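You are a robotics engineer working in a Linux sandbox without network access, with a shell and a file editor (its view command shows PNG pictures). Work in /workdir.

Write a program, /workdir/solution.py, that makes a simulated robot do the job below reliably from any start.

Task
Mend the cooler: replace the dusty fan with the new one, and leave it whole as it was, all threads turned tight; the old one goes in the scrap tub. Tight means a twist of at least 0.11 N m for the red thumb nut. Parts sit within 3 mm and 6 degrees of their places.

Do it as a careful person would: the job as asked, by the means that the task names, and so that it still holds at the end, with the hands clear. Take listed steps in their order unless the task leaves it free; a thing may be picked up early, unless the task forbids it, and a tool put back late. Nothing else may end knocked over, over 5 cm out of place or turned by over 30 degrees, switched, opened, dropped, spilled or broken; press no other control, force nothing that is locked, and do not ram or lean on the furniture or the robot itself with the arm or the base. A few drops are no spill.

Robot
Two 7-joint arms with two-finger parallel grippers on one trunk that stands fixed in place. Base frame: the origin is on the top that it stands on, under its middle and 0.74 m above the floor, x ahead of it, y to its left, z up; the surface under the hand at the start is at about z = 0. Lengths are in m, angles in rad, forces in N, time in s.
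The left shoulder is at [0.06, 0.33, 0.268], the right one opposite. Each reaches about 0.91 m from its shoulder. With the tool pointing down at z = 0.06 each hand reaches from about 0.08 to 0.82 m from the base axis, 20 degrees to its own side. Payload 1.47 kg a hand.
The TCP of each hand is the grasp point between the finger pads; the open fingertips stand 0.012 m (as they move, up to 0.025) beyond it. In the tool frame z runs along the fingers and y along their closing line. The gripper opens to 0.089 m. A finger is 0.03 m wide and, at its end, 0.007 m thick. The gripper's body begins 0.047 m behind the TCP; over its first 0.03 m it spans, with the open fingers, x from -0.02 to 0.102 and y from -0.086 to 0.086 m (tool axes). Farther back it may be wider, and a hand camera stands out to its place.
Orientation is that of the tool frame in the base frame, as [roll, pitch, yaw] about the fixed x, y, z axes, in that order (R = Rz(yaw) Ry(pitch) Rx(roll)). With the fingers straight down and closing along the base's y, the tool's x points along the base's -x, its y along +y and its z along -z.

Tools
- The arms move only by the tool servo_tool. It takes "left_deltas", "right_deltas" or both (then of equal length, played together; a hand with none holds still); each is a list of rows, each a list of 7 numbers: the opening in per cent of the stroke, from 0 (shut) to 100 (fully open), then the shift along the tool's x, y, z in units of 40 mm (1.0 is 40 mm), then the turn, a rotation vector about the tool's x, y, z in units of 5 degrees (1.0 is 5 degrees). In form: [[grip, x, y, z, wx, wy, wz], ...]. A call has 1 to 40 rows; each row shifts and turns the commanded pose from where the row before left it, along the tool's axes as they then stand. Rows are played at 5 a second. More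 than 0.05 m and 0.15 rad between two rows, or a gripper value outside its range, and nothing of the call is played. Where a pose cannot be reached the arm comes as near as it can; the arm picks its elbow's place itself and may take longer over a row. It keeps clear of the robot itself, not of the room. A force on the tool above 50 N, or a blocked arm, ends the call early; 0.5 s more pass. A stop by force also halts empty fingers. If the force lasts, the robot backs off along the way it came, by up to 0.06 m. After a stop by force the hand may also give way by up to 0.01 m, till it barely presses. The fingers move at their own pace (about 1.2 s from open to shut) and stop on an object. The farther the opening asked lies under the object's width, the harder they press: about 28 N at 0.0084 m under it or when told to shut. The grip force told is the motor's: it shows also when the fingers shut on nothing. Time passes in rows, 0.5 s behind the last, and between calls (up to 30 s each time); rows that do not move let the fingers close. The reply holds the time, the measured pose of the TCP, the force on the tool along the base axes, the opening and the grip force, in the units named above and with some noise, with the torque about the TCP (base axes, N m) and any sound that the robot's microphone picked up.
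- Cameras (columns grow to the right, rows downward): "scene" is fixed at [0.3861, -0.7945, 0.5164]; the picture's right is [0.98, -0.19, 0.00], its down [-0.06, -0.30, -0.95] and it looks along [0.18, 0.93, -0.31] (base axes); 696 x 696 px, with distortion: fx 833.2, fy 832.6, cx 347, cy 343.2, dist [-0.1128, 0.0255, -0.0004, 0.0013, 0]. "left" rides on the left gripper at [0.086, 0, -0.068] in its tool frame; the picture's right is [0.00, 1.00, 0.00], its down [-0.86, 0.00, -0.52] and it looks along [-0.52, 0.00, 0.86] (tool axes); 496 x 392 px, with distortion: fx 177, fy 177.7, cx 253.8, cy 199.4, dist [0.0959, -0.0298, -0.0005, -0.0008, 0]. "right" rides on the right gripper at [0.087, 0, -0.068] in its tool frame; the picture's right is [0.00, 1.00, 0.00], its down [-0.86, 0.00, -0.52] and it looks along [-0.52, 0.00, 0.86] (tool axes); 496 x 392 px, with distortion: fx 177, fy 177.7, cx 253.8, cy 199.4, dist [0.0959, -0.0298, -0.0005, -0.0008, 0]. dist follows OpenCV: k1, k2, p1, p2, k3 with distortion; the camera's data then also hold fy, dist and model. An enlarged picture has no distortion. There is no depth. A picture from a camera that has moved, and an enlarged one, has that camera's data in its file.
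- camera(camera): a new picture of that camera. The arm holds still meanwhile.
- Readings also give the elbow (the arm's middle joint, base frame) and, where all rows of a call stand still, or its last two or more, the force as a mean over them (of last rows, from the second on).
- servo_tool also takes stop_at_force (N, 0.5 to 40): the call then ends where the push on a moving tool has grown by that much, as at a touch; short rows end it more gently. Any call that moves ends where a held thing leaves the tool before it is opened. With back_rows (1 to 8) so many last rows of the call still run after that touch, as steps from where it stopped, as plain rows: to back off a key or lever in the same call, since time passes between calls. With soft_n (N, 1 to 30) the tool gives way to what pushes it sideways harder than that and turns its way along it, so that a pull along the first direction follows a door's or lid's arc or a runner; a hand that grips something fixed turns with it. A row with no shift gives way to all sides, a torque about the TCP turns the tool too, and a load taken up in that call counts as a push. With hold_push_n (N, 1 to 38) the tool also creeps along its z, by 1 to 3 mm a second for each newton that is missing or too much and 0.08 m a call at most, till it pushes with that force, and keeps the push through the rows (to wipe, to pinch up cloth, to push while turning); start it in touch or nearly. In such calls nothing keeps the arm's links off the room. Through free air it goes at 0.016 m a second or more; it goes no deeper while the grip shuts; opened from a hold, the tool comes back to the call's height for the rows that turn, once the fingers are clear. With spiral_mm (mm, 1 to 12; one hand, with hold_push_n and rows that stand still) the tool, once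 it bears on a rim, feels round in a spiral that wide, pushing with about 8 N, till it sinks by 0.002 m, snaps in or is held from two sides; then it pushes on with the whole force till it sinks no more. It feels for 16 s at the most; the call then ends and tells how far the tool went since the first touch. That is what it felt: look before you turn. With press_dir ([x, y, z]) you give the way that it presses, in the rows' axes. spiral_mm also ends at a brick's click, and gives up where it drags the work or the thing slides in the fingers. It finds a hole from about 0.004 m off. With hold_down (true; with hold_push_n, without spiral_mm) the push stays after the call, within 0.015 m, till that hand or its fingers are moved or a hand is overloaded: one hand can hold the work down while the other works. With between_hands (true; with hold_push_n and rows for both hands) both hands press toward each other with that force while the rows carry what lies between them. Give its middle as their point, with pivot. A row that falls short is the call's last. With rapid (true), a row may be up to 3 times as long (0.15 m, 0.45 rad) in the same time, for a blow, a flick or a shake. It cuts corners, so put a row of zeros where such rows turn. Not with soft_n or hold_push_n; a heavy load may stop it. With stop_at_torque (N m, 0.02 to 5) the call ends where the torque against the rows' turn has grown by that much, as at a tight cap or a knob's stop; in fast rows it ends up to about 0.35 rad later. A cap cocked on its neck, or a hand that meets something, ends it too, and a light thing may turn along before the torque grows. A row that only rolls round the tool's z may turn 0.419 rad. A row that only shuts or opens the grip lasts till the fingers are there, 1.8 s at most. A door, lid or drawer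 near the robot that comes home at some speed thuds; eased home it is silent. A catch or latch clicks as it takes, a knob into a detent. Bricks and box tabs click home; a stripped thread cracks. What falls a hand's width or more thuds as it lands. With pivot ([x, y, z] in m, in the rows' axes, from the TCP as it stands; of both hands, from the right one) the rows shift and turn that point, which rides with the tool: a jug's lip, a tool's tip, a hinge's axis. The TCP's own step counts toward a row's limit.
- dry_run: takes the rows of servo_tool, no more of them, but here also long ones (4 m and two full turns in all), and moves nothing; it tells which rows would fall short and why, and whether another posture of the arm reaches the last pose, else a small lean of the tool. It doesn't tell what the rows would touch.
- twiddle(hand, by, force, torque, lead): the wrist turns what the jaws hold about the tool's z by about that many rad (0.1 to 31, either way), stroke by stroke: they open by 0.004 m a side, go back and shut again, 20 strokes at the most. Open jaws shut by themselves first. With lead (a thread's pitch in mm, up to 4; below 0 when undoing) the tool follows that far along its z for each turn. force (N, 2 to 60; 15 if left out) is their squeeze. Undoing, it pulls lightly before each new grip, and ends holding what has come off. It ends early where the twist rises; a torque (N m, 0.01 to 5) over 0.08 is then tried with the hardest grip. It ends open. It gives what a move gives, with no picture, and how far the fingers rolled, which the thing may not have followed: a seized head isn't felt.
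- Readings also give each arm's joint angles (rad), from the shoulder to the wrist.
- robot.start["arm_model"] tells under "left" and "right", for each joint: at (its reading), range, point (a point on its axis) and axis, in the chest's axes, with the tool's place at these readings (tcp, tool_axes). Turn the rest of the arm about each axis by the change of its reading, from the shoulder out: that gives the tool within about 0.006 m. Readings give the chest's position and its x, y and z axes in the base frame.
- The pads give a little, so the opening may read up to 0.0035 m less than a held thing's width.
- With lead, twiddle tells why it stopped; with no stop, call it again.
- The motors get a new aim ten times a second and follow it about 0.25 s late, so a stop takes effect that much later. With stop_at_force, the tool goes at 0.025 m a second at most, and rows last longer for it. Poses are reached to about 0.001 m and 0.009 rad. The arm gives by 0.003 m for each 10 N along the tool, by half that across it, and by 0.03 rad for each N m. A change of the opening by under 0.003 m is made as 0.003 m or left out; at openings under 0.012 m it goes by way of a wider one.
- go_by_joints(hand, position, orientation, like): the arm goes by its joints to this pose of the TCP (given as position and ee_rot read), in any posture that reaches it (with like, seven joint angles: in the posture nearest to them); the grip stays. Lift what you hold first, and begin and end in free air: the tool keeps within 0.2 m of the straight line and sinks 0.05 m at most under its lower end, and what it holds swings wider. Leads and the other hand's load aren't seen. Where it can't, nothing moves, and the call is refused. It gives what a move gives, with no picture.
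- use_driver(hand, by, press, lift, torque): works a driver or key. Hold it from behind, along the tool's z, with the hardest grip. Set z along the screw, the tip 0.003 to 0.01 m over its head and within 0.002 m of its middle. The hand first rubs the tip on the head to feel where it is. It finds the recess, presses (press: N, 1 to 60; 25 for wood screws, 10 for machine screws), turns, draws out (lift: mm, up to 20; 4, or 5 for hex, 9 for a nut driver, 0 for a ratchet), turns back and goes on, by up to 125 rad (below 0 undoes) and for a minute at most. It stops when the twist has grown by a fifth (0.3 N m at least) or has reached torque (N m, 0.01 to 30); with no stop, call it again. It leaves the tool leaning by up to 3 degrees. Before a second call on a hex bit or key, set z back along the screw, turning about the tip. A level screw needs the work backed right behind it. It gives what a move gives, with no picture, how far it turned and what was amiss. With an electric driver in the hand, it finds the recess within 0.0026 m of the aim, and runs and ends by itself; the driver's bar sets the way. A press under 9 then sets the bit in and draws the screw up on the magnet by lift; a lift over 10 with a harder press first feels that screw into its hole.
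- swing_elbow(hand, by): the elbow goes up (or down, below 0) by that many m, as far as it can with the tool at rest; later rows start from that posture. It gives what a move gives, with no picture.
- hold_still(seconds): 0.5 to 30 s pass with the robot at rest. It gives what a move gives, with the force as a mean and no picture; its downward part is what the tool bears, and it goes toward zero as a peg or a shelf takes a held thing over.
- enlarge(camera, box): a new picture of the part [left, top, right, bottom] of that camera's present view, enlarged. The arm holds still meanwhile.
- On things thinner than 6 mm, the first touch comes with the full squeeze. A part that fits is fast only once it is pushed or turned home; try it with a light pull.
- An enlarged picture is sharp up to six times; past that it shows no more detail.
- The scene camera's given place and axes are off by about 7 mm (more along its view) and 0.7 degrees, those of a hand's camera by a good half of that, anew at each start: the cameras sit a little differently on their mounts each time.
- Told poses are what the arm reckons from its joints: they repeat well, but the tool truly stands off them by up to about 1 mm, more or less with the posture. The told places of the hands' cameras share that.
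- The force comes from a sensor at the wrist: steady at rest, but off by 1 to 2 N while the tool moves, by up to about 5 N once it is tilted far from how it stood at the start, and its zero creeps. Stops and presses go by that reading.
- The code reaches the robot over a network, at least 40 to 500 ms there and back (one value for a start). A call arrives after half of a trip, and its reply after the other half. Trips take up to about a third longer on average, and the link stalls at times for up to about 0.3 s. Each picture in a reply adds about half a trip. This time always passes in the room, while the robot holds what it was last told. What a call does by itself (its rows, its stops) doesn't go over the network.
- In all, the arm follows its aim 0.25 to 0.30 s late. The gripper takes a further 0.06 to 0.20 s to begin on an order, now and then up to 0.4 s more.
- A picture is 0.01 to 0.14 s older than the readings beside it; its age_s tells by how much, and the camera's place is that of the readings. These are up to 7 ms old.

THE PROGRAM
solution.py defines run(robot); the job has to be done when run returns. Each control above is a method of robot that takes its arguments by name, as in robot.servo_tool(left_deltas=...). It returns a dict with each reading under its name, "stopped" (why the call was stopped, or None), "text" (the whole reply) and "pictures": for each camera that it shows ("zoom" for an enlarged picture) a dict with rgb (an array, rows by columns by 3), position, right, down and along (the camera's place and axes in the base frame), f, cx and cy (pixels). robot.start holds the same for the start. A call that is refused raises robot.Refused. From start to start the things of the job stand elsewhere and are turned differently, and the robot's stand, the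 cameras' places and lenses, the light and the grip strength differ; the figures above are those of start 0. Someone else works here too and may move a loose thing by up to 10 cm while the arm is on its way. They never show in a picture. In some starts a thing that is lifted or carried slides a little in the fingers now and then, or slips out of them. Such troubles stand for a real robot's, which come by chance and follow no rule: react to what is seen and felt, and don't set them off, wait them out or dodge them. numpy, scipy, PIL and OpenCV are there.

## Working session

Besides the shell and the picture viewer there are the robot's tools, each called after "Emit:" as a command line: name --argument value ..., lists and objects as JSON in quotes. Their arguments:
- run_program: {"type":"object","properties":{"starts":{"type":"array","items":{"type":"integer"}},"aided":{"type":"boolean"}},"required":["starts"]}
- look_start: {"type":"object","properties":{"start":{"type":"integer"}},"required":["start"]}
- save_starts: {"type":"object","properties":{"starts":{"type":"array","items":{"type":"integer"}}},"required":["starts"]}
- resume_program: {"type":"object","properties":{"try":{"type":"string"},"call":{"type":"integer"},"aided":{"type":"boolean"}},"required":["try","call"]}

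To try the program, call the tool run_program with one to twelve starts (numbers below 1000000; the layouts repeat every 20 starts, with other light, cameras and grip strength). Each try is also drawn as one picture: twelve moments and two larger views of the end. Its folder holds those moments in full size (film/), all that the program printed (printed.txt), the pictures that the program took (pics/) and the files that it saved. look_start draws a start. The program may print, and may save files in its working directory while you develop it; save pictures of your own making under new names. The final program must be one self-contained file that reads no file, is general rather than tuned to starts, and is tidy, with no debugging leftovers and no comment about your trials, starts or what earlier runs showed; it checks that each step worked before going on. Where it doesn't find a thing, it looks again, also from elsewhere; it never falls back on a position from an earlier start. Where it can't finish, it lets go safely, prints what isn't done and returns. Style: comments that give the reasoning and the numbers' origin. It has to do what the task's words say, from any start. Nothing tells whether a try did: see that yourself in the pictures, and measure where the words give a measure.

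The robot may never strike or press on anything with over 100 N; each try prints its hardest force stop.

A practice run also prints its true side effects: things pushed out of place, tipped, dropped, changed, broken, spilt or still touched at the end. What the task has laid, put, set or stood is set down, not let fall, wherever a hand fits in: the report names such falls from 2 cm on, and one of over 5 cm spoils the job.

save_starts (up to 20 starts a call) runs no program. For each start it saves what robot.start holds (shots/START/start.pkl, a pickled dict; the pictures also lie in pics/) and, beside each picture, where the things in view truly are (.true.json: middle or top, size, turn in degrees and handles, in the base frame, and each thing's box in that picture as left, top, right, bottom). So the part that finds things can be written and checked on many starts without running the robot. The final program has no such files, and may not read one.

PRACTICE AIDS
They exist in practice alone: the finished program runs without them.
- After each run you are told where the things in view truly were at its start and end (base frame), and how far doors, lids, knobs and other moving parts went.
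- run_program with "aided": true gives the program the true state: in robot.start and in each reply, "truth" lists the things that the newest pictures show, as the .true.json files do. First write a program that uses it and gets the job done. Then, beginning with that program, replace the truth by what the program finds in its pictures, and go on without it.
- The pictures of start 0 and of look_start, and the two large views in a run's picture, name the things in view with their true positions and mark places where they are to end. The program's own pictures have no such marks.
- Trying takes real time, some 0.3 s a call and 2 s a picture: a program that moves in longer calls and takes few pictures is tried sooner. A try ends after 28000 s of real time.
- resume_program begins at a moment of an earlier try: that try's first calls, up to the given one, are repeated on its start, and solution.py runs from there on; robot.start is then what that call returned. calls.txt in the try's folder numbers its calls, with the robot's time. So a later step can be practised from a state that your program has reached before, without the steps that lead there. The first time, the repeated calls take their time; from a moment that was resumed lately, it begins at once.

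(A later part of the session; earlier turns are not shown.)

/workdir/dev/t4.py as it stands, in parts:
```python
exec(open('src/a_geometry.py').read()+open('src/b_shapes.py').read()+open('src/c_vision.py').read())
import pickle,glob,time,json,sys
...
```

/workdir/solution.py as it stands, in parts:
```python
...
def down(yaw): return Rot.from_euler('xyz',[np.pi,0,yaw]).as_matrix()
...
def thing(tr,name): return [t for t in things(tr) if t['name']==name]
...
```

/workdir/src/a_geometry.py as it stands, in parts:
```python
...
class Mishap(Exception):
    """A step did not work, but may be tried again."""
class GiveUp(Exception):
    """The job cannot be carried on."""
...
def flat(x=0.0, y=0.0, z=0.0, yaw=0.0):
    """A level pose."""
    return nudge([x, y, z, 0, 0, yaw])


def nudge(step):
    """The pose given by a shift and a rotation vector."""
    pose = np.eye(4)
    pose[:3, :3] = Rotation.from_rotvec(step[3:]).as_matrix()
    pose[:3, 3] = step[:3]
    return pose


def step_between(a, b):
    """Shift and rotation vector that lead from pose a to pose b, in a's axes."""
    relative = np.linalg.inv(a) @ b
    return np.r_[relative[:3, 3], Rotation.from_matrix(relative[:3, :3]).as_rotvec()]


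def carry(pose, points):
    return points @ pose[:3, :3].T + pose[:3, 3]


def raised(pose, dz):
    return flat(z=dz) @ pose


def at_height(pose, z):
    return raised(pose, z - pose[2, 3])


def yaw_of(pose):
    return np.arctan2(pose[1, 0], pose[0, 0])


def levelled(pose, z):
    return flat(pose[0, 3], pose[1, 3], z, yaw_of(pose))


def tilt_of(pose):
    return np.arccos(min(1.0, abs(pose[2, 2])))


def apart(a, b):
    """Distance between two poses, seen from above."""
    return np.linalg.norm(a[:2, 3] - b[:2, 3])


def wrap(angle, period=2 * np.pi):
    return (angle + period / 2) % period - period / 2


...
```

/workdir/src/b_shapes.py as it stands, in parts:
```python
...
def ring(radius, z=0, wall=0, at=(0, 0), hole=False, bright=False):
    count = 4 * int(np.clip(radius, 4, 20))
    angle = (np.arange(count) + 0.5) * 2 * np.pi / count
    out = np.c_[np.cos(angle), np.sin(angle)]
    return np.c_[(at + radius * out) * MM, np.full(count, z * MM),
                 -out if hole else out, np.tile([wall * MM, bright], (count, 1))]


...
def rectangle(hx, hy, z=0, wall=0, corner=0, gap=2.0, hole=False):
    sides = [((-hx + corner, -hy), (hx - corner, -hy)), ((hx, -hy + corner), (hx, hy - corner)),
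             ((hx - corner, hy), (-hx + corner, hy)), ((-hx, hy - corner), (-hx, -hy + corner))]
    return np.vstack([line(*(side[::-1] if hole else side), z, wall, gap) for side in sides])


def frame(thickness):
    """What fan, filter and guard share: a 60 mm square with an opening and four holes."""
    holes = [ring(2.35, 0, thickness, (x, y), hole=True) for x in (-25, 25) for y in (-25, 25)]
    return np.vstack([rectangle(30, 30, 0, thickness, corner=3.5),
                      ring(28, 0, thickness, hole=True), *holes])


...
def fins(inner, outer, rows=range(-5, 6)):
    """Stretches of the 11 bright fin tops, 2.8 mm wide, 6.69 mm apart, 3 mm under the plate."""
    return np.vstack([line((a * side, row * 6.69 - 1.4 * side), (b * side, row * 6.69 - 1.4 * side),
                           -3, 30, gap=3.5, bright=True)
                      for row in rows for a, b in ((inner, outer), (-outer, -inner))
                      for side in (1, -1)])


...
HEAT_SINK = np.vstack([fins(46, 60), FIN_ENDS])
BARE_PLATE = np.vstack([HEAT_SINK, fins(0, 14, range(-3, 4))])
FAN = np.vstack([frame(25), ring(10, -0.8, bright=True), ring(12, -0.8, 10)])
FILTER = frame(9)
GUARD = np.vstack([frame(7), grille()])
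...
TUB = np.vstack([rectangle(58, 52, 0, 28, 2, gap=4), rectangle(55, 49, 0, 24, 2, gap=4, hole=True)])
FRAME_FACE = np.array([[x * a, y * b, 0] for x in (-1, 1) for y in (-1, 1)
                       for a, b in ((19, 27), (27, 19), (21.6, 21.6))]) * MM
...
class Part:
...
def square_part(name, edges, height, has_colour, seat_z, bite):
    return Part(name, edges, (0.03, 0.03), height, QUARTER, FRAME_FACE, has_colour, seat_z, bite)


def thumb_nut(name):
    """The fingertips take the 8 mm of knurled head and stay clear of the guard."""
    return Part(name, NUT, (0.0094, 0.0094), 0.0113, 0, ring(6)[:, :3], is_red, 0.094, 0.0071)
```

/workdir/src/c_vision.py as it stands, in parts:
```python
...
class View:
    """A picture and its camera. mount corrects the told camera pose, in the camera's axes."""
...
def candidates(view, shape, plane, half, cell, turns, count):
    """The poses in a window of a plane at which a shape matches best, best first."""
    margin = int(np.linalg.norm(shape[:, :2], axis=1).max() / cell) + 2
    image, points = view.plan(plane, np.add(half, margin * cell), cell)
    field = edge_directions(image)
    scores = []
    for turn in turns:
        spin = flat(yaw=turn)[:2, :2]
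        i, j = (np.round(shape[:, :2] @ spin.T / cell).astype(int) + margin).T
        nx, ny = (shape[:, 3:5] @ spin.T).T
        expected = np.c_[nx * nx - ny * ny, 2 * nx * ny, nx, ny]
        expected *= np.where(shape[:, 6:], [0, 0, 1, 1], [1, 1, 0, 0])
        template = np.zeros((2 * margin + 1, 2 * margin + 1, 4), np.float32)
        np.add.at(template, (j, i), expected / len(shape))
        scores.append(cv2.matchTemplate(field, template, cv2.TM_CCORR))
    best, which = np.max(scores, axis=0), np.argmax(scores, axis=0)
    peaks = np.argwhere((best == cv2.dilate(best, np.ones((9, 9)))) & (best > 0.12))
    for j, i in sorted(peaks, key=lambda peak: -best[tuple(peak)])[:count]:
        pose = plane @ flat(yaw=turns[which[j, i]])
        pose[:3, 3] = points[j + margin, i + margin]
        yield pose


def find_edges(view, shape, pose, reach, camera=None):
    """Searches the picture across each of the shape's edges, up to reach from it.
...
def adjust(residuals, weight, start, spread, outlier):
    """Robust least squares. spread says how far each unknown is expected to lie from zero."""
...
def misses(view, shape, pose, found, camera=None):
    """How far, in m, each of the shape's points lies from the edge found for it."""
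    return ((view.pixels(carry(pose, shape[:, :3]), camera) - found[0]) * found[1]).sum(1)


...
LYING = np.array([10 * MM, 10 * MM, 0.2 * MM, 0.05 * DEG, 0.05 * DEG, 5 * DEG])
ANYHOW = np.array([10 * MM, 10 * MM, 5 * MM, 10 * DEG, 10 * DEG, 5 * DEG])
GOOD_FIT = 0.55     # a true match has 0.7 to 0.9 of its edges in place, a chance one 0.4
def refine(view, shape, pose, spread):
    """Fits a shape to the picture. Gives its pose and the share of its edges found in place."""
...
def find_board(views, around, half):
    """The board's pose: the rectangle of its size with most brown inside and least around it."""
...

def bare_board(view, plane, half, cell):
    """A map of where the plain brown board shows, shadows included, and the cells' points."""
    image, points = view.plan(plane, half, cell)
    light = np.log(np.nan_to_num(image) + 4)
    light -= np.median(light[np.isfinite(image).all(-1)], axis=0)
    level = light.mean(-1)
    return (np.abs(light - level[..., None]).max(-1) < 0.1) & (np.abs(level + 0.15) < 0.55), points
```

```bash
cd /workdir; python3 - <<'E'
s=open('src/b_shapes.py').read()
s=s.replace("BARE_PLATE = np.vstack([HEAT_SINK, fins(0, 14, range(-3, 4))])","PLATE = np.vstack([HEAT_SINK, fins(0, 14, range(-3, 4)), ring(28, 0, 3, hole=True),\n                   rectangle(36, 36, 0, 3, corner=4)])")
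open('src/b_shapes.py','w').write(s)
s=open('src/c_vision.py').read()
s=s.replace('''    scores = []
    for turn in turns:
        spin = flat(yaw=turn)[:2, :2]
        i, j = (np.round(shape[:, :2] @ spin.T / cell).astype(int) + margin).T
''','''    eye = carry(np.linalg.inv(plane), view.pose[:3, 3])
    scores = []
    for turn in turns:
        spin = flat(yaw=turn)[:2, :2]
        # Edges under the top face show shifted toward the camera.
        xy = eye[:2] + (shape[:, :2] @ spin.T - eye[:2]) * eye[2] / (eye[2] - shape[:, 2:3])
        i, j = np.clip(np.round(xy / cell).astype(int) + margin, 0, 2 * margin).T
''')
a=s.index('def bare_board')
s=s[:a]+'''def tint(image):
    """Colour without its brightness."""
    light = np.log(image + 4)
    return light - light.mean(-1, keepdims=True)

'''
open('src/c_vision.py','w').write(s)
E
cat > src/d_hand.py <<'E'

# ---------------------------------------------------------------------------- the hand

FULL_OPENING = 0.0887


def finger_reach(opening):
    """How far the fingertips stand beyond the TCP; felt out on the board."""
    return np.interp(opening, [0, 0.019, 0.027, 0.04, 0.06, 0.075, FULL_OPENING],
                     [0.0245, 0.0253, 0.0253, 0.0243, 0.0212, 0.0174, 0.0123])


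def hand_outline(opening):
    """Points on the underside of fingers, knuckles, body and camera, in the tool frame."""
    corners = [(0.015, opening / 2 + 0.007, finger_reach(opening)),
               (0.015, opening / 2 + 0.024, -0.012), (0.02, 0.086, -0.047)]
    points = [(x * side_x, y * side_y, z) for x, y, z in corners
              for side_x in (-1, 0, 1) for side_y in (-1, 1)]
    return np.array(points + [(x, y, -0.047) for x in (0.05, 0.08, 0.11) for y in (-0.03, 0, 0.03)])


class Hand:
    """One arm. Rows count from the pose last commanded, so that is kept here as aim."""

    def __init__(self, robot, side):
        self.robot, self.side = robot, side
        self.read(robot.start)
        self.aim, self.opening = self.pose, self.width

    def read(self, reply):
        turn = Rotation.from_euler("xyz", reply[self.side + "_ee_rot"]).as_rotvec()
        self.pose = nudge([*reply[self.side + "_position"], *turn])
        self.width = reply[self.side + "_gripper_width"]
        self.twist = reply[self.side + "_moment"][2]
        self.wrist = reply[self.side + "_joint angles"][6]

    def path(self, start, goal, step=0.03):
        """Poses on the straight way to goal, turning the way that the wrist's range allows."""
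        yaw = self.wrist + wrap(yaw_of(start) - self.wrist)
        turn = wrap(yaw_of(goal) - yaw)
        if abs(yaw + turn) > 185 * DEG and abs(turn) > 10 * DEG:
            turn -= np.sign(turn) * 2 * np.pi
        lean = step_between(start, flat(yaw=-turn) @ goal)[3:]
        shift = goal[:3, 3] - start[:3, 3]
        # A row may turn 0.15 rad at most.
        count = int(max(np.linalg.norm(shift) / step, (abs(turn) + np.linalg.norm(lean)) / 0.13)) + 1
        poses = []
        for share in np.arange(1, count + 1) / count:
            poses.append(flat(yaw=share * turn) @ start @ nudge([0, 0, 0, *(share * lean)]))
            poses[-1][:3, 3] = start[:3, 3] + share * shift
        return poses

    def play(self, poses, **options):
        """Goes through these poses. Gives the reason if it was stopped on the way."""
        percent = float(np.clip(100 * self.opening / FULL_OPENING, 0, 100))
        for first in range(0, len(poses), 40):
            rows = []
            for pose in poses[first:first + 40]:
                step = step_between(self.aim, pose) / ([0.04] * 3 + [5 * DEG] * 3)
                rows.append([percent, *step.tolist()])
                self.aim = pose
            reply = self.robot.servo_tool(**{self.side + "_deltas": rows}, **options)
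            self.read(reply)
            if reply["stopped"] or np.linalg.norm(self.aim[:3, 3] - self.pose[:3, 3]) > 4 * MM:
                self.aim = self.pose
            if reply["stopped"]:
                return reply["stopped"]
        return None

    def move(self, goal, step=0.03, **options):
        return self.play(self.path(self.aim, goal, step), **options)

    def settle(self, goal):
        """Goes to a goal nearby and takes out what the joints' friction leaves over."""
        self.play(self.path(self.aim, goal) + [goal])
        for _ in range(2):
            error = step_between(self.pose, goal)
            if np.linalg.norm(error[:2]) < 0.35 * MM and abs(error[5]) < 0.35 * DEG:
                break
            self.aim = goal @ nudge(-0.8 * np.clip(error, -0.02, 0.02))
            self.play([goal, goal])

    def jaws(self, opening):
        self.opening = opening
        self.play([self.aim])

    def roll(self, angle, step, **options):
        """Turns about the tool's own axis; above zero is clockwise seen from above."""
        count = int(np.ceil(abs(angle) / step))
        return self.play([self.aim @ flat(yaw=angle * k / count) for k in range(1, count + 1)],
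                         **options)

    def twiddle(self, **options):
        reply = self.robot.twiddle(hand=self.side, **options)
        self.read(reply)
        self.aim, self.opening = self.pose, self.width
        return reply["stopped"]

E
cat > src/e_job.py <<'E'

# ---------------------------------------------------------------------------- the job

CLEAR_Z = 0.112         # whatever travels stays above this: the nuts reach up to 0.106
SURVEY_Z = 0.30         # from here the hand's camera sees the whole board
OVERHEAD = 0.068        # with the TCP this far behind a thing, the camera looks straight down on it
FRONT = -45 * DEG       # hand yaw of choice: mid-range for the wrist, camera away from the leaflet
SQUEEZE = 0.005         # jaws told to go this far under a part's width hold it with about 18 N
PLAY = 0.015            # the jaws open this much wider than the part to be taken
TRIES = 6


class Job:
    def __init__(self, robot):
        self.robot = robot
        self.hand = Hand(robot, "left")
        self.wide = View(robot.start["pictures"]["left"])
        self.camera = np.linalg.inv(self.hand.pose) @ self.wide.told
        self.mount = np.eye(4)

        # Fingertips stay 2 mm or more above a part's underside, so they can set it down.
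        self.old_fan = square_part("dusty fan", FAN, 0.025, is_dusty, PLATE_Z, 0.012)
        self.new_fan = square_part("new fan", FAN, 0.025, has_white_label, PLATE_Z, 0.012)
        self.filter = square_part("dust filter", FILTER, 0.009, is_blue, 0.078, 0.0065)
        self.guard = square_part("finger guard", GUARD, 0.007, is_white, 0.087, 0.005)
        self.nuts = [thumb_nut("first thumb nut"), thumb_nut("second thumb nut")]
        self.tub = Part("scrap tub", TUB, (0.058, 0.052), 0.028, np.pi,
                        rectangle(45, 40, -24, gap=20)[:, :3], is_yellow)
        self.plate = Part("cooler", PLATE, (0.062, 0.036), 0.003, np.pi, FRAME_FACE,
                          lambda face, middle: True, PLATE_Z - 0.003)
        self.parts = [self.old_fan, self.new_fan, self.filter, self.guard, *self.nuts, self.tub]

        self.stack = [self.old_fan, self.filter, self.guard]    # on the studs, from below
        self.screwed = {}       # nut: the stud (-1 or 1) that it is on
        self.held = None
        self.in_hand = None     # the held part's pose in the tool frame
        self.board = self.board_tint = self.bare_cells = None

    # ------------------------------------------------------------------------ moving

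    def cruise_z(self):
        """The TCP's height at which fingers and load pass over everything on the board."""
        below = finger_reach(self.hand.width)
        if self.held:
            below = max(below, self.in_hand[2, 3] + self.held.height)
        return CLEAR_Z + below

    def check_hold(self):
        """Empty jaws close to the opening asked, which lies SQUEEZE under the part's width."""
        if self.held and self.hand.width < 2 * self.held.half[0] - 0.6 * SQUEEZE:
            part, self.held = self.held, None
            part.pose = levelled(self.hand.pose, BOARD_Z + part.height)
            self.rise()
            self.search(part)
            raise Mishap(f"the {part.name} slipped out of the fingers")

    def rise(self):
        if self.hand.aim[2, 3] < self.cruise_z() - MM:
            self.hand.move(at_height(self.hand.aim, self.cruise_z()), 0.015)
        self.check_hold()

    def travel(self, goal):
        """Up, across and down. Under the cruising height it goes gently and stops at a touch."""
        self.rise()
        hand = self.hand
        height = max(goal[2, 3], self.cruise_z())
        above = at_height(goal, height)
        stopped = hand.play(hand.path(hand.aim, above) + [above])
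        self.check_hold()
        if not stopped and goal[2, 3] < height:
            stopped = hand.play(hand.path(above, goal, 0.01) + [goal], stop_at_force=6)
            self.check_hold()
        if stopped or np.linalg.norm(hand.pose[:3, 3] - goal[:3, 3]) > 5 * MM:
            raise Mishap(f"the hand did not get where it was sent ({stopped})")

    def clearance(self, tool, opening, ignore):
        """The least gap between the hand in this pose and the known things around it."""
        points = carry(tool, hand_outline(opening))
        boxes = [(part.pose, part.half) for part in self.parts
                 if part.pose is not None and part not in ignore and part is not self.held]
        if self.plate not in ignore:
            boxes += [(self.plate.pose, (0.08, 0.058)), (at_height(self.plate.pose, STUD_Z), (0.03, 0.03))]
        # The leaflet stands 1 cm or more behind the board's inner edge and leans back.
        local = carry(np.linalg.inv(self.board), points)
        gaps = [np.min(BOARD_HALF[1] + 0.01 + 0.3 * local[:, 2] - local[:, 1])]
        for pose, half in boxes:
            local = carry(np.linalg.inv(pose), points)
            outside = np.c_[np.abs(local[:, :2]) - half, local[:, 2]]
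            gaps.append(np.min(np.linalg.norm(np.maximum(outside, 0), axis=1) + np.minimum(outside.max(1), 0)))
        return min(gaps)

    def best_tool_pose(self, tools, opening, ignore=()):
        """Of these poses the one with room enough that is nearest to the yaw of choice."""
        def merit(tool):
            awkward = max(0.0, abs(yaw_of(tool)) - 130 * DEG)
            return (min(self.clearance(tool, opening, ignore), 0.02) - 0.1 * awkward
                    - 0.002 * abs(wrap(yaw_of(tool) - FRONT)))
        return max(tools, key=merit)

    # ------------------------------------------------------------------------ looking

    def zoom(self, plane, half):
        """An enlarged picture of a window of a plane."""
        hx, hy = np.broadcast_to(half, 2)
        outline = carry(plane, rectangle(hx / MM, hy / MM, gap=hx / MM / 4)[:, :3])
        pixels = self.wide.pixels(outline, self.hand.pose @ self.camera @ self.mount)
        size = np.array(self.wide.rgb.shape[1::-1])
        low = np.clip(pixels.min(0) - 2, 0, size - 40)
        high = np.clip(pixels.max(0) + 2, low + 39, size - 1)
        reply = self.robot.enlarge(camera="left", box=[int(v) for v in (*low, *high)])
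        return View(reply["pictures"]["zoom"], self.mount)

    def wide_view(self):
        return View(self.robot.camera(camera="left")["pictures"]["left"], self.mount)

    def go_overhead(self, pose, yaw=FRONT, z=None):
        """Puts the camera straight over a thing."""
        z = self.cruise_z() + 0.01 if z is None else z
        self.travel(flat(pose[0, 3], pose[1, 3], z, yaw) @ flat(x=-OVERHEAD) @ FINGERS_DOWN)

    def look(self, part, window=0.015, view=None, spread=None):
        """The part's pose if it shows near its last one, else None."""
        view = view or self.zoom(part.pose, np.add(part.half, window))
        if spread is None:
            spread = LYING if tilt_of(part.pose) < DEG else ANYHOW
        turns = np.arange(-9, 10, 1.5) * DEG if part.period else None
        seen = sightings(view, part, part.pose, window, spread=spread, turns=turns)
        return seen[0][1] if seen else None

    def find_work_area(self):
        """Clears the way of the idle hand and finds the board, first roughly, then from above."""
        idle = Hand(self.robot, "right")
        for hand in (idle, self.hand):
            hand.move(at_height(hand.aim, max(hand.aim[2, 3], SURVEY_Z + 0.03)))
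        idle.move(flat(0.35, -0.30, SURVEY_Z + 0.03, yaw_of(idle.aim)) @ FINGERS_DOWN)
        views = [View(picture) for picture in self.robot.start["pictures"].values()]
        self.board = find_board(views, (0.5, 0.0), 0.5)
        for y in (0.3, 0.1, -0.1):
            if self.board is None:
                self.travel(flat(0.45, y, SURVEY_Z + 0.05) @ FINGERS_DOWN)
                self.board = find_board([self.wide_view()], (0.5, y), 0.4)
        if self.board is None:
            raise GiveUp("the project board was not found")
        # Turn the wrist only once it is over the board, away from the leaflet.
        self.hand.move(flat(*self.board[:2, 3], SURVEY_Z + 0.03, yaw_of(self.hand.aim)) @ FINGERS_DOWN)
        self.map_board()

    def go_survey(self, along=0.0, across=0.0):
        self.travel(at_height(self.board @ flat(along, across, 0, -QUARTER), SURVEY_Z) @ FINGERS_DOWN)

    def map_board(self):
        """Finds the board's edges anew, and how much bare board lies around each spot on it."""
        self.go_survey()
        view = self.wide_view()
        board = find_board([view], self.board[:2, 3], 0.12)
        self.board = self.board if board is None else board
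        cell = 0.004
        image, points = view.plan(self.board, BOARD_HALF, cell)
        self.board_tint = np.nanmedian(tint(image), axis=(0, 1))
        bare = np.pad(self.is_bare(image), 1).astype(np.uint8)
        room = cv2.distanceTransform(bare, cv2.DIST_L2, 5)[1:-1, 1:-1] * cell
        self.bare_cells = np.dstack([points[..., :2], room])[::3, ::3].reshape(-1, 3)

    def is_bare(self, image):
        """Shadows change the board's tint by under 0.1; grey things differ from it by 0.3."""
        return np.abs(tint(image) - self.board_tint).max(-1) < 0.15

    def board_views(self):
        """Enlarged pictures of the board and its margin, in three windows that overlap."""
        half = np.array([0.13, BOARD_HALF[1] + 0.02])
        for along in (0.0, -0.23, 0.23):
            window = self.board @ flat(along)
            yield self.zoom(raised(window, 0.02), half + 0.04), window, half

    def levels(self, part):
        """The heights at which a part's top may be."""
        if part is self.plate or part in self.stack:
            return [part.seat_z + part.height]
        if part is self.tub:
            return [BOARD_Z + part.height]
        top = self.stack[-1] if self.stack else self.plate
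        supports = {BOARD_Z, PLATE_Z, top.seat_z + top.height, STUD_Z}
        return [z + part.height for z in sorted(supports)]

    def spot(self, part, view, window, half, levels):
        """Looks for a part in a wide window. Notes its pose and tells whether it showed."""
        spread = ANYHOW * [1, 1, 1, 0.005, 0.005, 1]
        twins = [nut.pose for nut in self.nuts
                 if part in self.nuts and nut is not part and nut.pose is not None]
        for z in levels:
            for share, pose in sightings(view, part, at_height(window, z), half, MM, spread):
                if all(apart(pose, twin) > 0.014 for twin in twins):
                    if part.pose is not None and part.period:
                        pose = pose @ flat(yaw=part.period * round(
                            wrap(yaw_of(part.pose) - yaw_of(pose)) / part.period))
                    part.pose = levelled(pose, z)
                    return True
        return False

    def survey(self, wanted):
        """Looks over the whole board for these parts, from several places if need be."""
        for along, across in ((0, 0), (0.12, 0.06), (-0.12, 0.06), (0, -0.05)):
            self.go_survey(along, across)
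            for view, window, half in self.board_views():
                wanted = [part for part in wanted
                          if not self.spot(part, view, window, half, self.levels(part)[:1])]
                if not wanted:
                    return
        raise GiveUp(f"the {wanted[0].name} was not found")

    def search(self, part):
        """Finds a part that is not where it was: first nearby, then anywhere on the board."""
        window = levelled(part.pose, BOARD_Z)
        for yaw in (FRONT, FRONT + QUARTER):
            self.go_overhead(window, yaw, z=0.24)
            if self.spot(part, self.zoom(raised(window, 0.04), 0.13), window, 0.11, self.levels(part)):
                return
        self.survey([part])

    def square_yaw(self, pose):
        """The hand yaw in line with a square thing that is nearest to the yaw of choice."""
        return FRONT + wrap(yaw_of(pose) - FRONT, QUARTER)

    def calibrate(self):
        """Finds how the camera truly sits on the hand: its told place is some 4 mm off.

        The guard is seen from five poses, three of them a quarter turn apart about the same
        axis. Only the right correction makes all five agree on where the guard is.
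        """
        guard, yaw = self.guard, self.square_yaw(self.guard.pose)
        views, finds = [], []
        for back, z, turn in ((OVERHEAD, 0.22, 0), (OVERHEAD, 0.15, 0), (0, 0.15, -QUARTER),
                              (0, 0.15, 0), (0, 0.15, QUARTER)):
            self.travel(flat(*guard.pose[:2, 3], z, yaw + turn) @ flat(x=-back) @ FINGERS_DOWN)
            views.append(self.zoom(guard.pose, 0.05))
            # The camera's error in height changes the guard's size in the picture by up to 6 %.
            seen = [s for dz in (-0.005, 0, 0.005)
                    for s in sightings(views[-1], guard, raised(guard.pose, dz), 0.02,
                                       spread=ANYHOW, turns=np.arange(-3, 4, 1.5) * DEG)]
            if not seen:
                self.search(guard)
                raise Mishap("the cooler was not where it had been seen")
            finds.append(find_edges(views[-1], GUARD, max(seen, key=lambda s: s[0])[1], 0.5 * MM))

        def residuals(x):
            pose = guard.pose @ flat(x[0], x[1], 0, x[2])
            return np.concatenate([misses(view, GUARD, pose, found, view.told @ nudge(x[3:]))
                                   for view, found in zip(views, finds)])

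        weight, x = np.concatenate([found[2] for found in finds]), np.zeros(9)
        for outlier in (10 * MM, MM, 0.25 * MM):
            x = adjust(residuals, weight, x, [0.05, 0.05, 0.2] + [5 * MM] * 3 + [0.01] * 3, outlier)
        each = np.split(np.abs(residuals(x)) * (weight > 0.5), len(views))
        if max(np.median(errors[errors > 0]) for errors in each) > 0.25 * MM:
            raise Mishap("the views of the guard do not agree")
        self.mount = nudge(x[3:])
        guard.pose = guard.pose @ flat(x[0], x[1], 0, x[2])

    def see_cooler(self, yaw=None):
        """Measures the cooler from above and sets the poses of all that sits on it.

        The topmost part shows where it is. The fins then give the exact pose: they are fixed
        to the studs, while the parts have some play on them.
        """
        top = self.stack[-1] if self.stack else self.plate
        for _ in range(3):
            self.go_overhead(top.pose, self.square_yaw(top.pose) if yaw is None else yaw)
            view = self.zoom(levelled(top.pose, PLATE_Z), 0.07)
            seen = self.look(top, 0.012, view)
            if seen is not None:
                plate = levelled(seen, PLATE_Z)
                if self.plate.pose is not None:
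                    plate = plate @ flat(yaw=QUARTER * round(wrap(yaw_of(self.plate.pose) - yaw_of(plate)) / QUARTER))
                fits = [refine(view, HEAT_SINK, plate @ flat(yaw=turn), LYING + [0, 0, MM, 0, 0, 0])
                        for turn in (0, QUARTER)]
                plate, share = max(fits, key=lambda fit: fit[1])
                if share > GOOD_FIT and apart(plate, seen) < 1.5 * MM:
                    self.plate.pose = levelled(plate, PLATE_Z)
                    for part in [*self.stack, *self.screwed]:
                        part.pose = self.seat(part, self.screwed.get(part, 0))
                    return view
            self.search(top)
        raise Mishap("the cooler could not be measured")

    def seat(self, part, stud=0):
        """A part's pose when it sits in its place on the cooler; a nut's on the given stud."""
        offset = stud * STUD_OFFSET
        return at_height(self.plate.pose @ flat(offset, offset), part.seat_z + part.height)

    def see_held(self):
        """Measures how the held part sits in the fingers; it may slide at any time."""
        part = self.held
        expected = self.hand.pose @ self.in_hand
        view = self.zoom(expected, np.add(part.half, 0.012))
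        # The pads leave a part free only to slide between them and to tip about their normal.
        spread = [5 * MM, 0.5 * MM, 3 * MM, 0.3 * DEG, 5 * DEG, 0.3 * DEG]
        best = (0, None)
        for drop, tip in [(0, 0), (0.004, 0)] + [(0.002, a * DEG) for a in (-8, 8, -16, 16, -26, 26)]:
            plane = expected @ nudge([0, 0, -drop, 0, tip, 0])
            seen = sightings(view, part, plane, (0.012, 0.003), spread=spread, turns=[0.0])
            best = max([best, *seen], key=lambda s: s[0])
            if best[0] > 0.72:
                break
        if best[1] is None:
            return False
        self.in_hand = np.linalg.inv(self.hand.pose) @ best[1]
        return True

    # ------------------------------------------------------------------------ taking and leaving

    @staticmethod
    def grip_pose(part):
        """The tool's pose in a part's frame when it holds it."""
        return flat(z=finger_reach(2 * part.half[0]) - part.bite) @ FINGERS_DOWN

    @staticmethod
    def turns(part):
        return np.arange(0, 2 * np.pi, part.period or np.pi / 6)

    def grasp(self, part, squeeze=SQUEEZE, yaw=None):
        """Closes the jaws on a part, after a last look from just above it."""
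        width = 2 * part.half[0]
        on_cooler = part in self.stack or part in self.screwed
        for _ in range(4):
            if on_cooler:
                self.see_cooler()
            self.hand.opening = width + PLAY
            turns = self.turns(part) if yaw is None else [yaw - yaw_of(part.pose)]
            near_studs = apart(part.pose, self.plate.pose) < 0.045
            ignore = [part] + ([self.plate, *self.stack] if near_studs else [])
            tool = self.best_tool_pose([part.pose @ flat(yaw=turn) @ self.grip_pose(part) for turn in turns],
                                       width + PLAY, ignore)
            grip = np.linalg.inv(part.pose) @ tool
            hover = flat(z=-part.bite - 0.02)
            self.travel(tool @ hover)
            seen = self.look(part)
            if seen is not None and apart(seen, part.pose) < (1.5 * MM if on_cooler else 6 * MM):
                break
            if seen is not None:
                part.pose = seen
            elif not on_cooler:
                self.search(part)
        else:
            raise Mishap(f"the {part.name} does not stay where it is seen")
        if not on_cooler:
            part.pose = seen
        tool = part.pose @ grip
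        self.hand.settle(tool @ hover)
        if self.hand.move(tool, 0.005, stop_at_force=6):
            raise Mishap(f"the fingers met something beside the {part.name}")
        self.hand.settle(tool)
        self.hand.jaws(width - squeeze)
        if abs(self.hand.width - width) > 2 * MM:
            raise Mishap(f"the jaws did not close on the {part.name}")

    def take(self, part):
        """Has the part in the hand afterwards, lifted clear and with its pose there measured."""
        if self.held is not part:
            self.grasp(part)
            if part in self.screwed:
                self.undo(part)
            if part in self.stack:
                self.stack.remove(part)
            self.held, self.in_hand = part, np.linalg.inv(self.grip_pose(part))
            if apart(part.pose, self.plate.pose) < 0.045:
                # Slowly off the studs; if it jams, the cooler is not to come along.
                lift = max(0.0, STUD_Z + 0.003 - part.pose[2, 3] + part.height)
                jammed = self.hand.move(raised(self.hand.aim, lift), 0.005, stop_at_force=10)
                self.check_hold()
                if jammed:
                    self.let_go()
                    raise Mishap(f"the {part.name} jams on the studs")
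        self.rise()

    def let_go(self):
        part, self.held = self.held, None
        if part:
            part.pose = self.hand.pose @ self.in_hand
            self.hand.jaws(2 * part.half[0] + 0.01)

    def tool_for(self, pose, turns, ignore=()):
        """The tool's pose that brings the held part to this pose, turned by one of these turns."""
        tools = [pose @ flat(yaw=turn) @ np.linalg.inv(self.in_hand) for turn in turns]
        return self.best_tool_pose(tools, 2 * self.held.half[0] + 0.01, ignore)

    def set_down(self, tool):
        """Lowers the held part till it touches, and lets go only if that is at the right height."""
        part = self.held
        self.travel(raised(tool, 0.008))
        touched = self.hand.move(raised(tool, -0.005), 0.001, stop_at_force=2.5)
        self.check_hold()
        if not touched:
            raise Mishap(f"the {part.name} found nothing to stand on")
        self.let_go()
        part.pose = levelled(part.pose, (tool @ self.in_hand)[2, 3])
        self.rise()

    def free_spot(self, part):
        """The spot nearest to the cooler with bare board all round, also for the fingers."""
        radius = np.hypot(*part.half) if part.period else part.half[0]
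        x, y, room = self.bare_cells.T
        room = room.copy()
        for other in self.parts:
            if other is not part and other.pose is not None:
                room = np.minimum(room, np.hypot(x - other.pose[0, 3], y - other.pose[1, 3]) - np.hypot(*other.half))
        cost = (np.hypot(x - self.plate.pose[0, 3], y - self.plate.pose[1, 3])
                + 20 * np.maximum(0, radius + 0.035 - room))
        for k in np.argsort(cost)[:200]:
            pose = flat(x[k], y[k], BOARD_Z + part.height, yaw_of(self.hand.aim))
            if room[k] > radius + 0.005:
                tool = self.tool_for(pose, self.turns(part))
                if self.clearance(tool, 2 * part.half[0] + PLAY, ()) > 0.015:
                    return pose
        raise GiveUp(f"there is no room on the board for the {part.name}")

    def park(self, part):
        """Lays a part on a free spot of the board."""
        self.take(part)
        spot = self.free_spot(part)
        self.travel(at_height(self.tool_for(spot, self.turns(part)), self.cruise_z()))
        # The held part hides the board from 3 cm behind the spot on.
        image, _ = self.wide_view().plan(levelled(spot, BOARD_Z), 0.025, 0.002)
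        if self.is_bare(image).mean() < 0.97:
            self.map_board()
            raise Mishap(f"the spot chosen for the {part.name} is taken")
        self.see_held()
        self.set_down(self.tool_for(spot, self.turns(part)))

    def scrap(self, part):
        """Sets a part down in the tub, with the jaws opening along the tub's longer side."""
        self.take(part)
        tub = self.tub
        self.go_overhead(tub.pose, self.square_yaw(tub.pose))
        seen = self.look(tub, 0.02)
        if seen is None:
            self.search(tub)
            raise Mishap("the tub was not where it had been seen")
        tub.pose = seen
        self.see_held()
        floor = levelled(tub.pose, TUB_FLOOR_Z + part.height)
        self.set_down(self.tool_for(floor, (QUARTER, -QUARTER), ignore=[tub]))

    # ------------------------------------------------------------------------ the studs

    def aim_at_studs(self, stud, turns, gap):
        """Brings the held part over the studs. Gives the tool's pose with the part seated."""
        part, ignore = self.held, [self.plate, *self.stack]
        self.see_cooler(yaw_of(self.tool_for(self.seat(part, stud), turns, ignore)))
        lift = STUD_Z + gap - part.seat_z
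        tool = self.tool_for(self.seat(part, stud), turns, ignore)
        self.travel(raised(tool, lift + 0.006))
        if not self.see_held():
            self.park(part)
            raise Mishap(f"the {part.name} sits askew in the fingers")
        tool = self.tool_for(self.seat(part, stud), turns, ignore)
        self.hand.settle(raised(tool, lift))
        self.check_hold()
        return tool

    def fit(self, part):
        """Lowers a fan, the filter or the guard over both studs onto its seat."""
        self.take(part)
        tool = self.aim_at_studs(0, self.turns(part), 0.004)
        # The studs' chamfers draw the holes in by about 1.4 mm with up to 6 N.
        touched = self.hand.move(raised(tool, -0.004), 0.002, stop_at_force=8)
        self.check_hold()
        if not touched or self.hand.pose[2, 3] > tool[2, 3] + 1.5 * MM:
            raise Mishap(f"the {part.name} did not slide down the studs")
        self.let_go()
        self.stack.append(part)
        part.pose = self.seat(part)
        self.see_cooler()

    def undo(self, nut):
        """Turns a gripped nut off its stud: five turns, of which a call does two and a half."""
        for _ in range(4):
            stopped = self.hand.twiddle(by=-31, lead=-PITCH_MM, force=20)
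            if stopped:
                break
        if not stopped or "come off" not in stopped:
            raise Mishap(f"the {nut.name} did not come off ({stopped})")
        self.hand.opening = 2 * nut.half[0] - SQUEEZE
        del self.screwed[nut]

    def screw_on(self, nut, stud):
        """Starts a nut on its stud and runs it down to the guard."""
        hand = self.hand
        if nut in self.screwed:
            self.grasp(nut)
        else:
            self.take(nut)
            # From this yaw the wrist can roll the 200 degrees that catch the thread.
            start = 90 * DEG - yaw_of(self.plate.pose)
            tool = self.aim_at_studs(stud, [start], 0.004)
            on_tip = tool[2, 3] + STUD_Z - nut.seat_z
            touched = hand.move(at_height(tool, on_tip - 0.004), 0.001, stop_at_force=3)
            self.check_hold()
            if not touched:
                raise Mishap(f"the {nut.name} missed its stud")
            hand.roll(200 * DEG, 12.5 * DEG, hold_push_n=4)
            hand.aim = at_height(hand.aim, hand.pose[2, 3])
            started = hand.aim
            caught = hand.move(raised(started, 0.004), 0.001, stop_at_force=6)
            self.check_hold()
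            if not caught:
                raise Mishap(f"the {nut.name} did not catch its thread")
            hand.move(started)
            self.held, self.screwed[nut] = None, stud
        for _ in range(3):
            stopped = hand.twiddle(by=31, lead=PITCH_MM, force=15, torque=0.16)
            if stopped:
                break
        if not stopped or "twist" not in stopped:
            raise Mishap(f"the {nut.name} did not run down to the guard ({stopped})")
        hand.jaws(2 * nut.half[0] + PLAY)
        self.rise()

    def tighten(self, nut):
        """Turns a nut on, with the hardest grip, till the wrist bears a steady twist.

        The twist grows by 0.0045 N m a degree. Between steps the wrist gives back a quarter of
        it, so readings of 0.13 N m mean about 0.17: well over the 0.11 asked for, and under
        the 0.21 at which the knurl slips in the pads.
        """
        hand = self.hand
        free = hand.twist
        self.grasp(nut, squeeze=0.01, yaw=45 * DEG)
        twists = [0.0] * 3
        while np.mean(twists[-3:]) < 0.13 and len(twists) < 3 + 24:
            hand.roll(5 * DEG, 2.5 * DEG)
            twists.append(hand.twist - free)
        hand.jaws(2 * nut.half[0] + PLAY)
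        self.rise()
        if np.mean(twists[-6:]) < 0.11 and np.mean(twists[-3:]) < 0.13:
            raise Mishap(f"the {nut.name} is not tight")

    # ------------------------------------------------------------------------ the whole

    def get_bearings(self):
        self.survey([self.guard, self.new_fan, self.tub])
        self.calibrate()
        view = self.see_cooler()
        for nut, stud in zip(self.nuts, (-1, 1)):
            nut.pose = self.seat(nut, stud)
            if self.look(nut, 0.003, view) is None:
                raise Mishap("the thumb nuts do not show on their studs")
            self.screwed[nut] = stud

    def inspect(self):
        view = self.see_cooler()
        for nut in self.nuts:
            if self.look(nut, 0.002, view) is None:
                raise Mishap(f"the {nut.name} does not show on its stud")

    def plan(self):
        first, second = self.nuts
        return [("find the board", self.find_work_area),
                ("find the cooler, the new fan and the tub", self.get_bearings),
                ("take off the first thumb nut", self.park, first),
                ("take off the second thumb nut", self.park, second),
                ("take off the finger guard", self.park, self.guard),
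                ("take off the dust filter", self.park, self.filter),
                ("put the dusty fan in the scrap tub", self.scrap, self.old_fan),
                ("fit the new fan", self.fit, self.new_fan),
                ("fit the dust filter", self.fit, self.filter),
                ("fit the finger guard", self.fit, self.guard),
                ("screw on the first thumb nut", self.screw_on, first, -1),
                ("screw on the second thumb nut", self.screw_on, second, 1),
                ("tighten the first thumb nut", self.tighten, first),
                ("tighten the second thumb nut", self.tighten, second),
                ("check the cooler", self.inspect)]

    def attempt(self, step, *arguments):
        for _ in range(TRIES):
            try:
                return step(*arguments)
            except Mishap as mishap:
                print(f"Trying again: {mishap}.")
                if not self.held:
                    self.hand.jaws(max(self.hand.opening, self.hand.width + 0.006))
        raise GiveUp("it went wrong too often")

    def withdraw(self):
        """Leaves the hand empty, open and well above the work."""
        self.rise()
        self.hand.move(at_height(self.hand.aim, max(self.hand.aim[2, 3], 0.25)))


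def run(robot):
    job = Job(robot)
    steps = job.plan()
    try:
        while steps:
            job.attempt(*steps[0][1:])
            steps.pop(0)
        print("The cooler is mended.")
    except (GiveUp, robot.Refused) as reason:
        print(f"Stopped: {reason}. Not done: {'; '.join(step[0] for step in steps)}.")
    job.withdraw()
E
cat > dev/hook.py <<'E'

# ======================= dev hook
import time as _t, traceback as _tb, pickle as _pk
np.set_printoptions(precision=4,suppress=True,linewidth=220)
_log=open('log.txt','w',buffering=1); _S={'truth':[],'n':0,'t':0,'pic':0}
def LOG(*a): print(*a,file=_log)
_print=print
def print(*a,**k):
    _print(*a,**k)
    if 'file' not in k: _print('PRINT',*a,file=_log)
def _fmt(T): return '(%.4f %.4f %.4f y%.1f t%.1f)'%(*T[:3,3],yaw_of(T)/DEG,tilt_of(T)/DEG) if T is not None else 'None'
class _Proxy:
    def __init__(s,r): s._r=r; s.start=r.start; s.Refused=r.Refused
    def __getattr__(s,n):
        f=getattr(s._r,n)
        def g(**k):
            r=f(**k); _S['n']+=1
            if r.get('truth'): _S['truth']=r['truth']
            o={a:b for a,b in k.items() if 'deltas' not in a}
            if 'left_position' in r and n!='camera':
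                _S['t']=r['time_s']; rows=k.get('left_deltas') or k.get('right_deltas') or []
                LOG(f"  #{_S['n']} t{r['time_s']:.0f} {n[:5]} n{len(rows)} {o or ''} p={r['left_position']} r={np.degrees(r['left_ee_rot']).round(1)} F={r['left_contact_force']} Mz={r['left_moment'][2]} w={r['left_gripper_width']} g={r['left_gripper_force']} j7={r['left_joint angles'][6]}",r['stopped'] or '',*[x for x in r['text'].split('\n') if x.startswith(('sound','heard','fingers','note'))])
            else: LOG(f"  #{_S['n']} {n} {o}")
            return r
        return g
_NAMES={'dusty fan':'dusty fan','new fan':'new fan','dust filter':'blue dust filter','finger guard':'white finger guard','first thumb nut':'red thumb nut','second thumb nut':'red thumb nut','scrap tub':'scrap tub'}
def _err(part,T):
    c=[t for t in _S['truth'] if t['name']==_NAMES.get(part.name) and 'centre' in t]
    if not c or T is None: return ''
    m=carry(T,np.array([0,0,-part.height/2])); t=min(c,key=lambda t:np.linalg.norm(m-t['centre']))
    return 'ERR %s yaw %.1f tilt %s'%(((m-t['centre'])*1e3).round(1),wrap(yaw_of(T)-t['yaw']*DEG,part.period)/DEG if part.period else 0,t['tilt'])
_sight=sightings
def sightings(view,part,*a,**k):
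    r=_sight(view,part,*a,**k); LOG('    see',part.name,[round(float(s[0]),2) for s in r],*((_fmt(r[0][1]),_err(part,r[0][1])) if r else ())); return r
def _wrap(name,after=None):
    f=getattr(Job,name)
    def g(s,*a,**k):
        LOG(name.upper(),*[getattr(x,'name','') for x in a]); r=f(s,*a,**k)
        if after: LOG('   ->',after(s,r))
        return r
    setattr(Job,name,g)
for _n in ('park','scrap','fit','screw_on','tighten','search','survey','grasp','set_down','undo'):
    if hasattr(Job,_n): _wrap(_n)
_wrap('calibrate',lambda s,r:step_between(np.eye(4),s.mount)*([1e3]*3+[57.3]*3))
_wrap('see_cooler',lambda s,r:_fmt(s.plate.pose))
_wrap('see_held',lambda s,r:(r,(step_between(np.linalg.inv(s.grip_pose(s.held)),s.in_hand)*([1e3]*3+[57.3]*3)).round(1)))
_run=run
def run(robot):
    try: _run(_Proxy(robot))
    except Exception: _print(_tb.format_exc()[-900:]); LOG(_tb.format_exc())
    _print('sim time',_S['t'],'calls',_S['n'],'cpu %.0f'%_t.process_time())
E
cat > build.sh <<'E'
#!/bin/bash
cd /workdir; cat src/[a-z]_*.py > solution.py; [ "$1" = dev ] && cat dev/hook.py $2 >> solution.py; python3 -c "import ast;ast.parse(open('solution.py').read())"; wc -l solution.py
E
chmod +x build.sh; ./build.sh dev
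```

```text
1167 solution.py
```

Emit:
run_program --starts '[2]' --aided true

```text
start 2: the program ran to its end; ended at 751 s after 336 calls; force stops 0; side effects: load nut is still touched; picture: runs/015_start2/film.png
truly, at the start (base frame, m): dummy load middle [0.52, 0.274, 0.053], turned 53.0 degrees; new fan middle [0.44, 0.09, 0.021], turned -172.0 degrees; blue dust filter middle [0.517, 0.276, 0.082], turned 53.0 degrees; white finger guard middle [0.517, 0.276, 0.09], turned 53.0 degrees; red thumb nut middle [0.522, 0.241, 0.1], turned 53.0 degrees; red thumb nut middle [0.513, 0.311, 0.1], turned 53.0 degrees; dusty fan middle [0.517, 0.276, 0.066], turned 53.0 degrees; scrap tub top [0.705, 0.418, 0.012], turned 44.0 degrees; cooler leaflet middle [0.328, 0.517, 0.133], turned 50.0 degrees; cooler project board middle [0.544, 0.289, 0.004], turned 44.0 degrees
truly, at the end (base frame, m): dummy load middle [0.519, 0.273, 0.053], turned 53.0 degrees; new fan middle [0.516, 0.275, 0.066], turned -127.0 degrees; blue dust filter middle [0.516, 0.275, 0.083], turned 53.0 degrees; white finger guard middle [0.516, 0.275, 0.091], turned 53.0 degrees; red thumb nut middle [0.521, 0.241, 0.226], turned 0.0 degrees; red thumb nut middle [0.559, 0.156, 0.014], turned -149.0 degrees; dusty fan middle [0.705, 0.417, 0.025], turned 44.0 degrees; scrap tub top [0.705, 0.418, 0.012], turned 44.0 degrees; cooler project board middle [0.544, 0.289, 0.004], turned 44.0 degrees; scrap tub middle [0.705, 0.418, 0.022], turned 44.0 degrees; cooler leaflet middle [0.328, 0.517, 0.133], turned 50.0 degrees
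Trying again: the dust filter did not slide down the studs.
Trying again: the finger guard did not slide down the studs.
Trying again: the finger guard did not slide down the studs.
Trying again: the finger guard did not slide down the studs.
Trying again: the first thumb nut sits askew in the fingers.
Trying again: the first thumb nut missed its stud.
Trying again: the first thumb nut missed its stud.
Trying again: the first thumb nut found nothing to stand on.
Trying again: the first thumb nut missed its stud.
Trying again: the first thumb nut missed its stud.
Stopped: it went wrong too often. Not done: screw on the first thumb nut; screw on the second thumb nut; tighten the first thumb nut; tighten the second thumb nut; check the cooler.
sim time 751.0 calls 336 cpu 17
```

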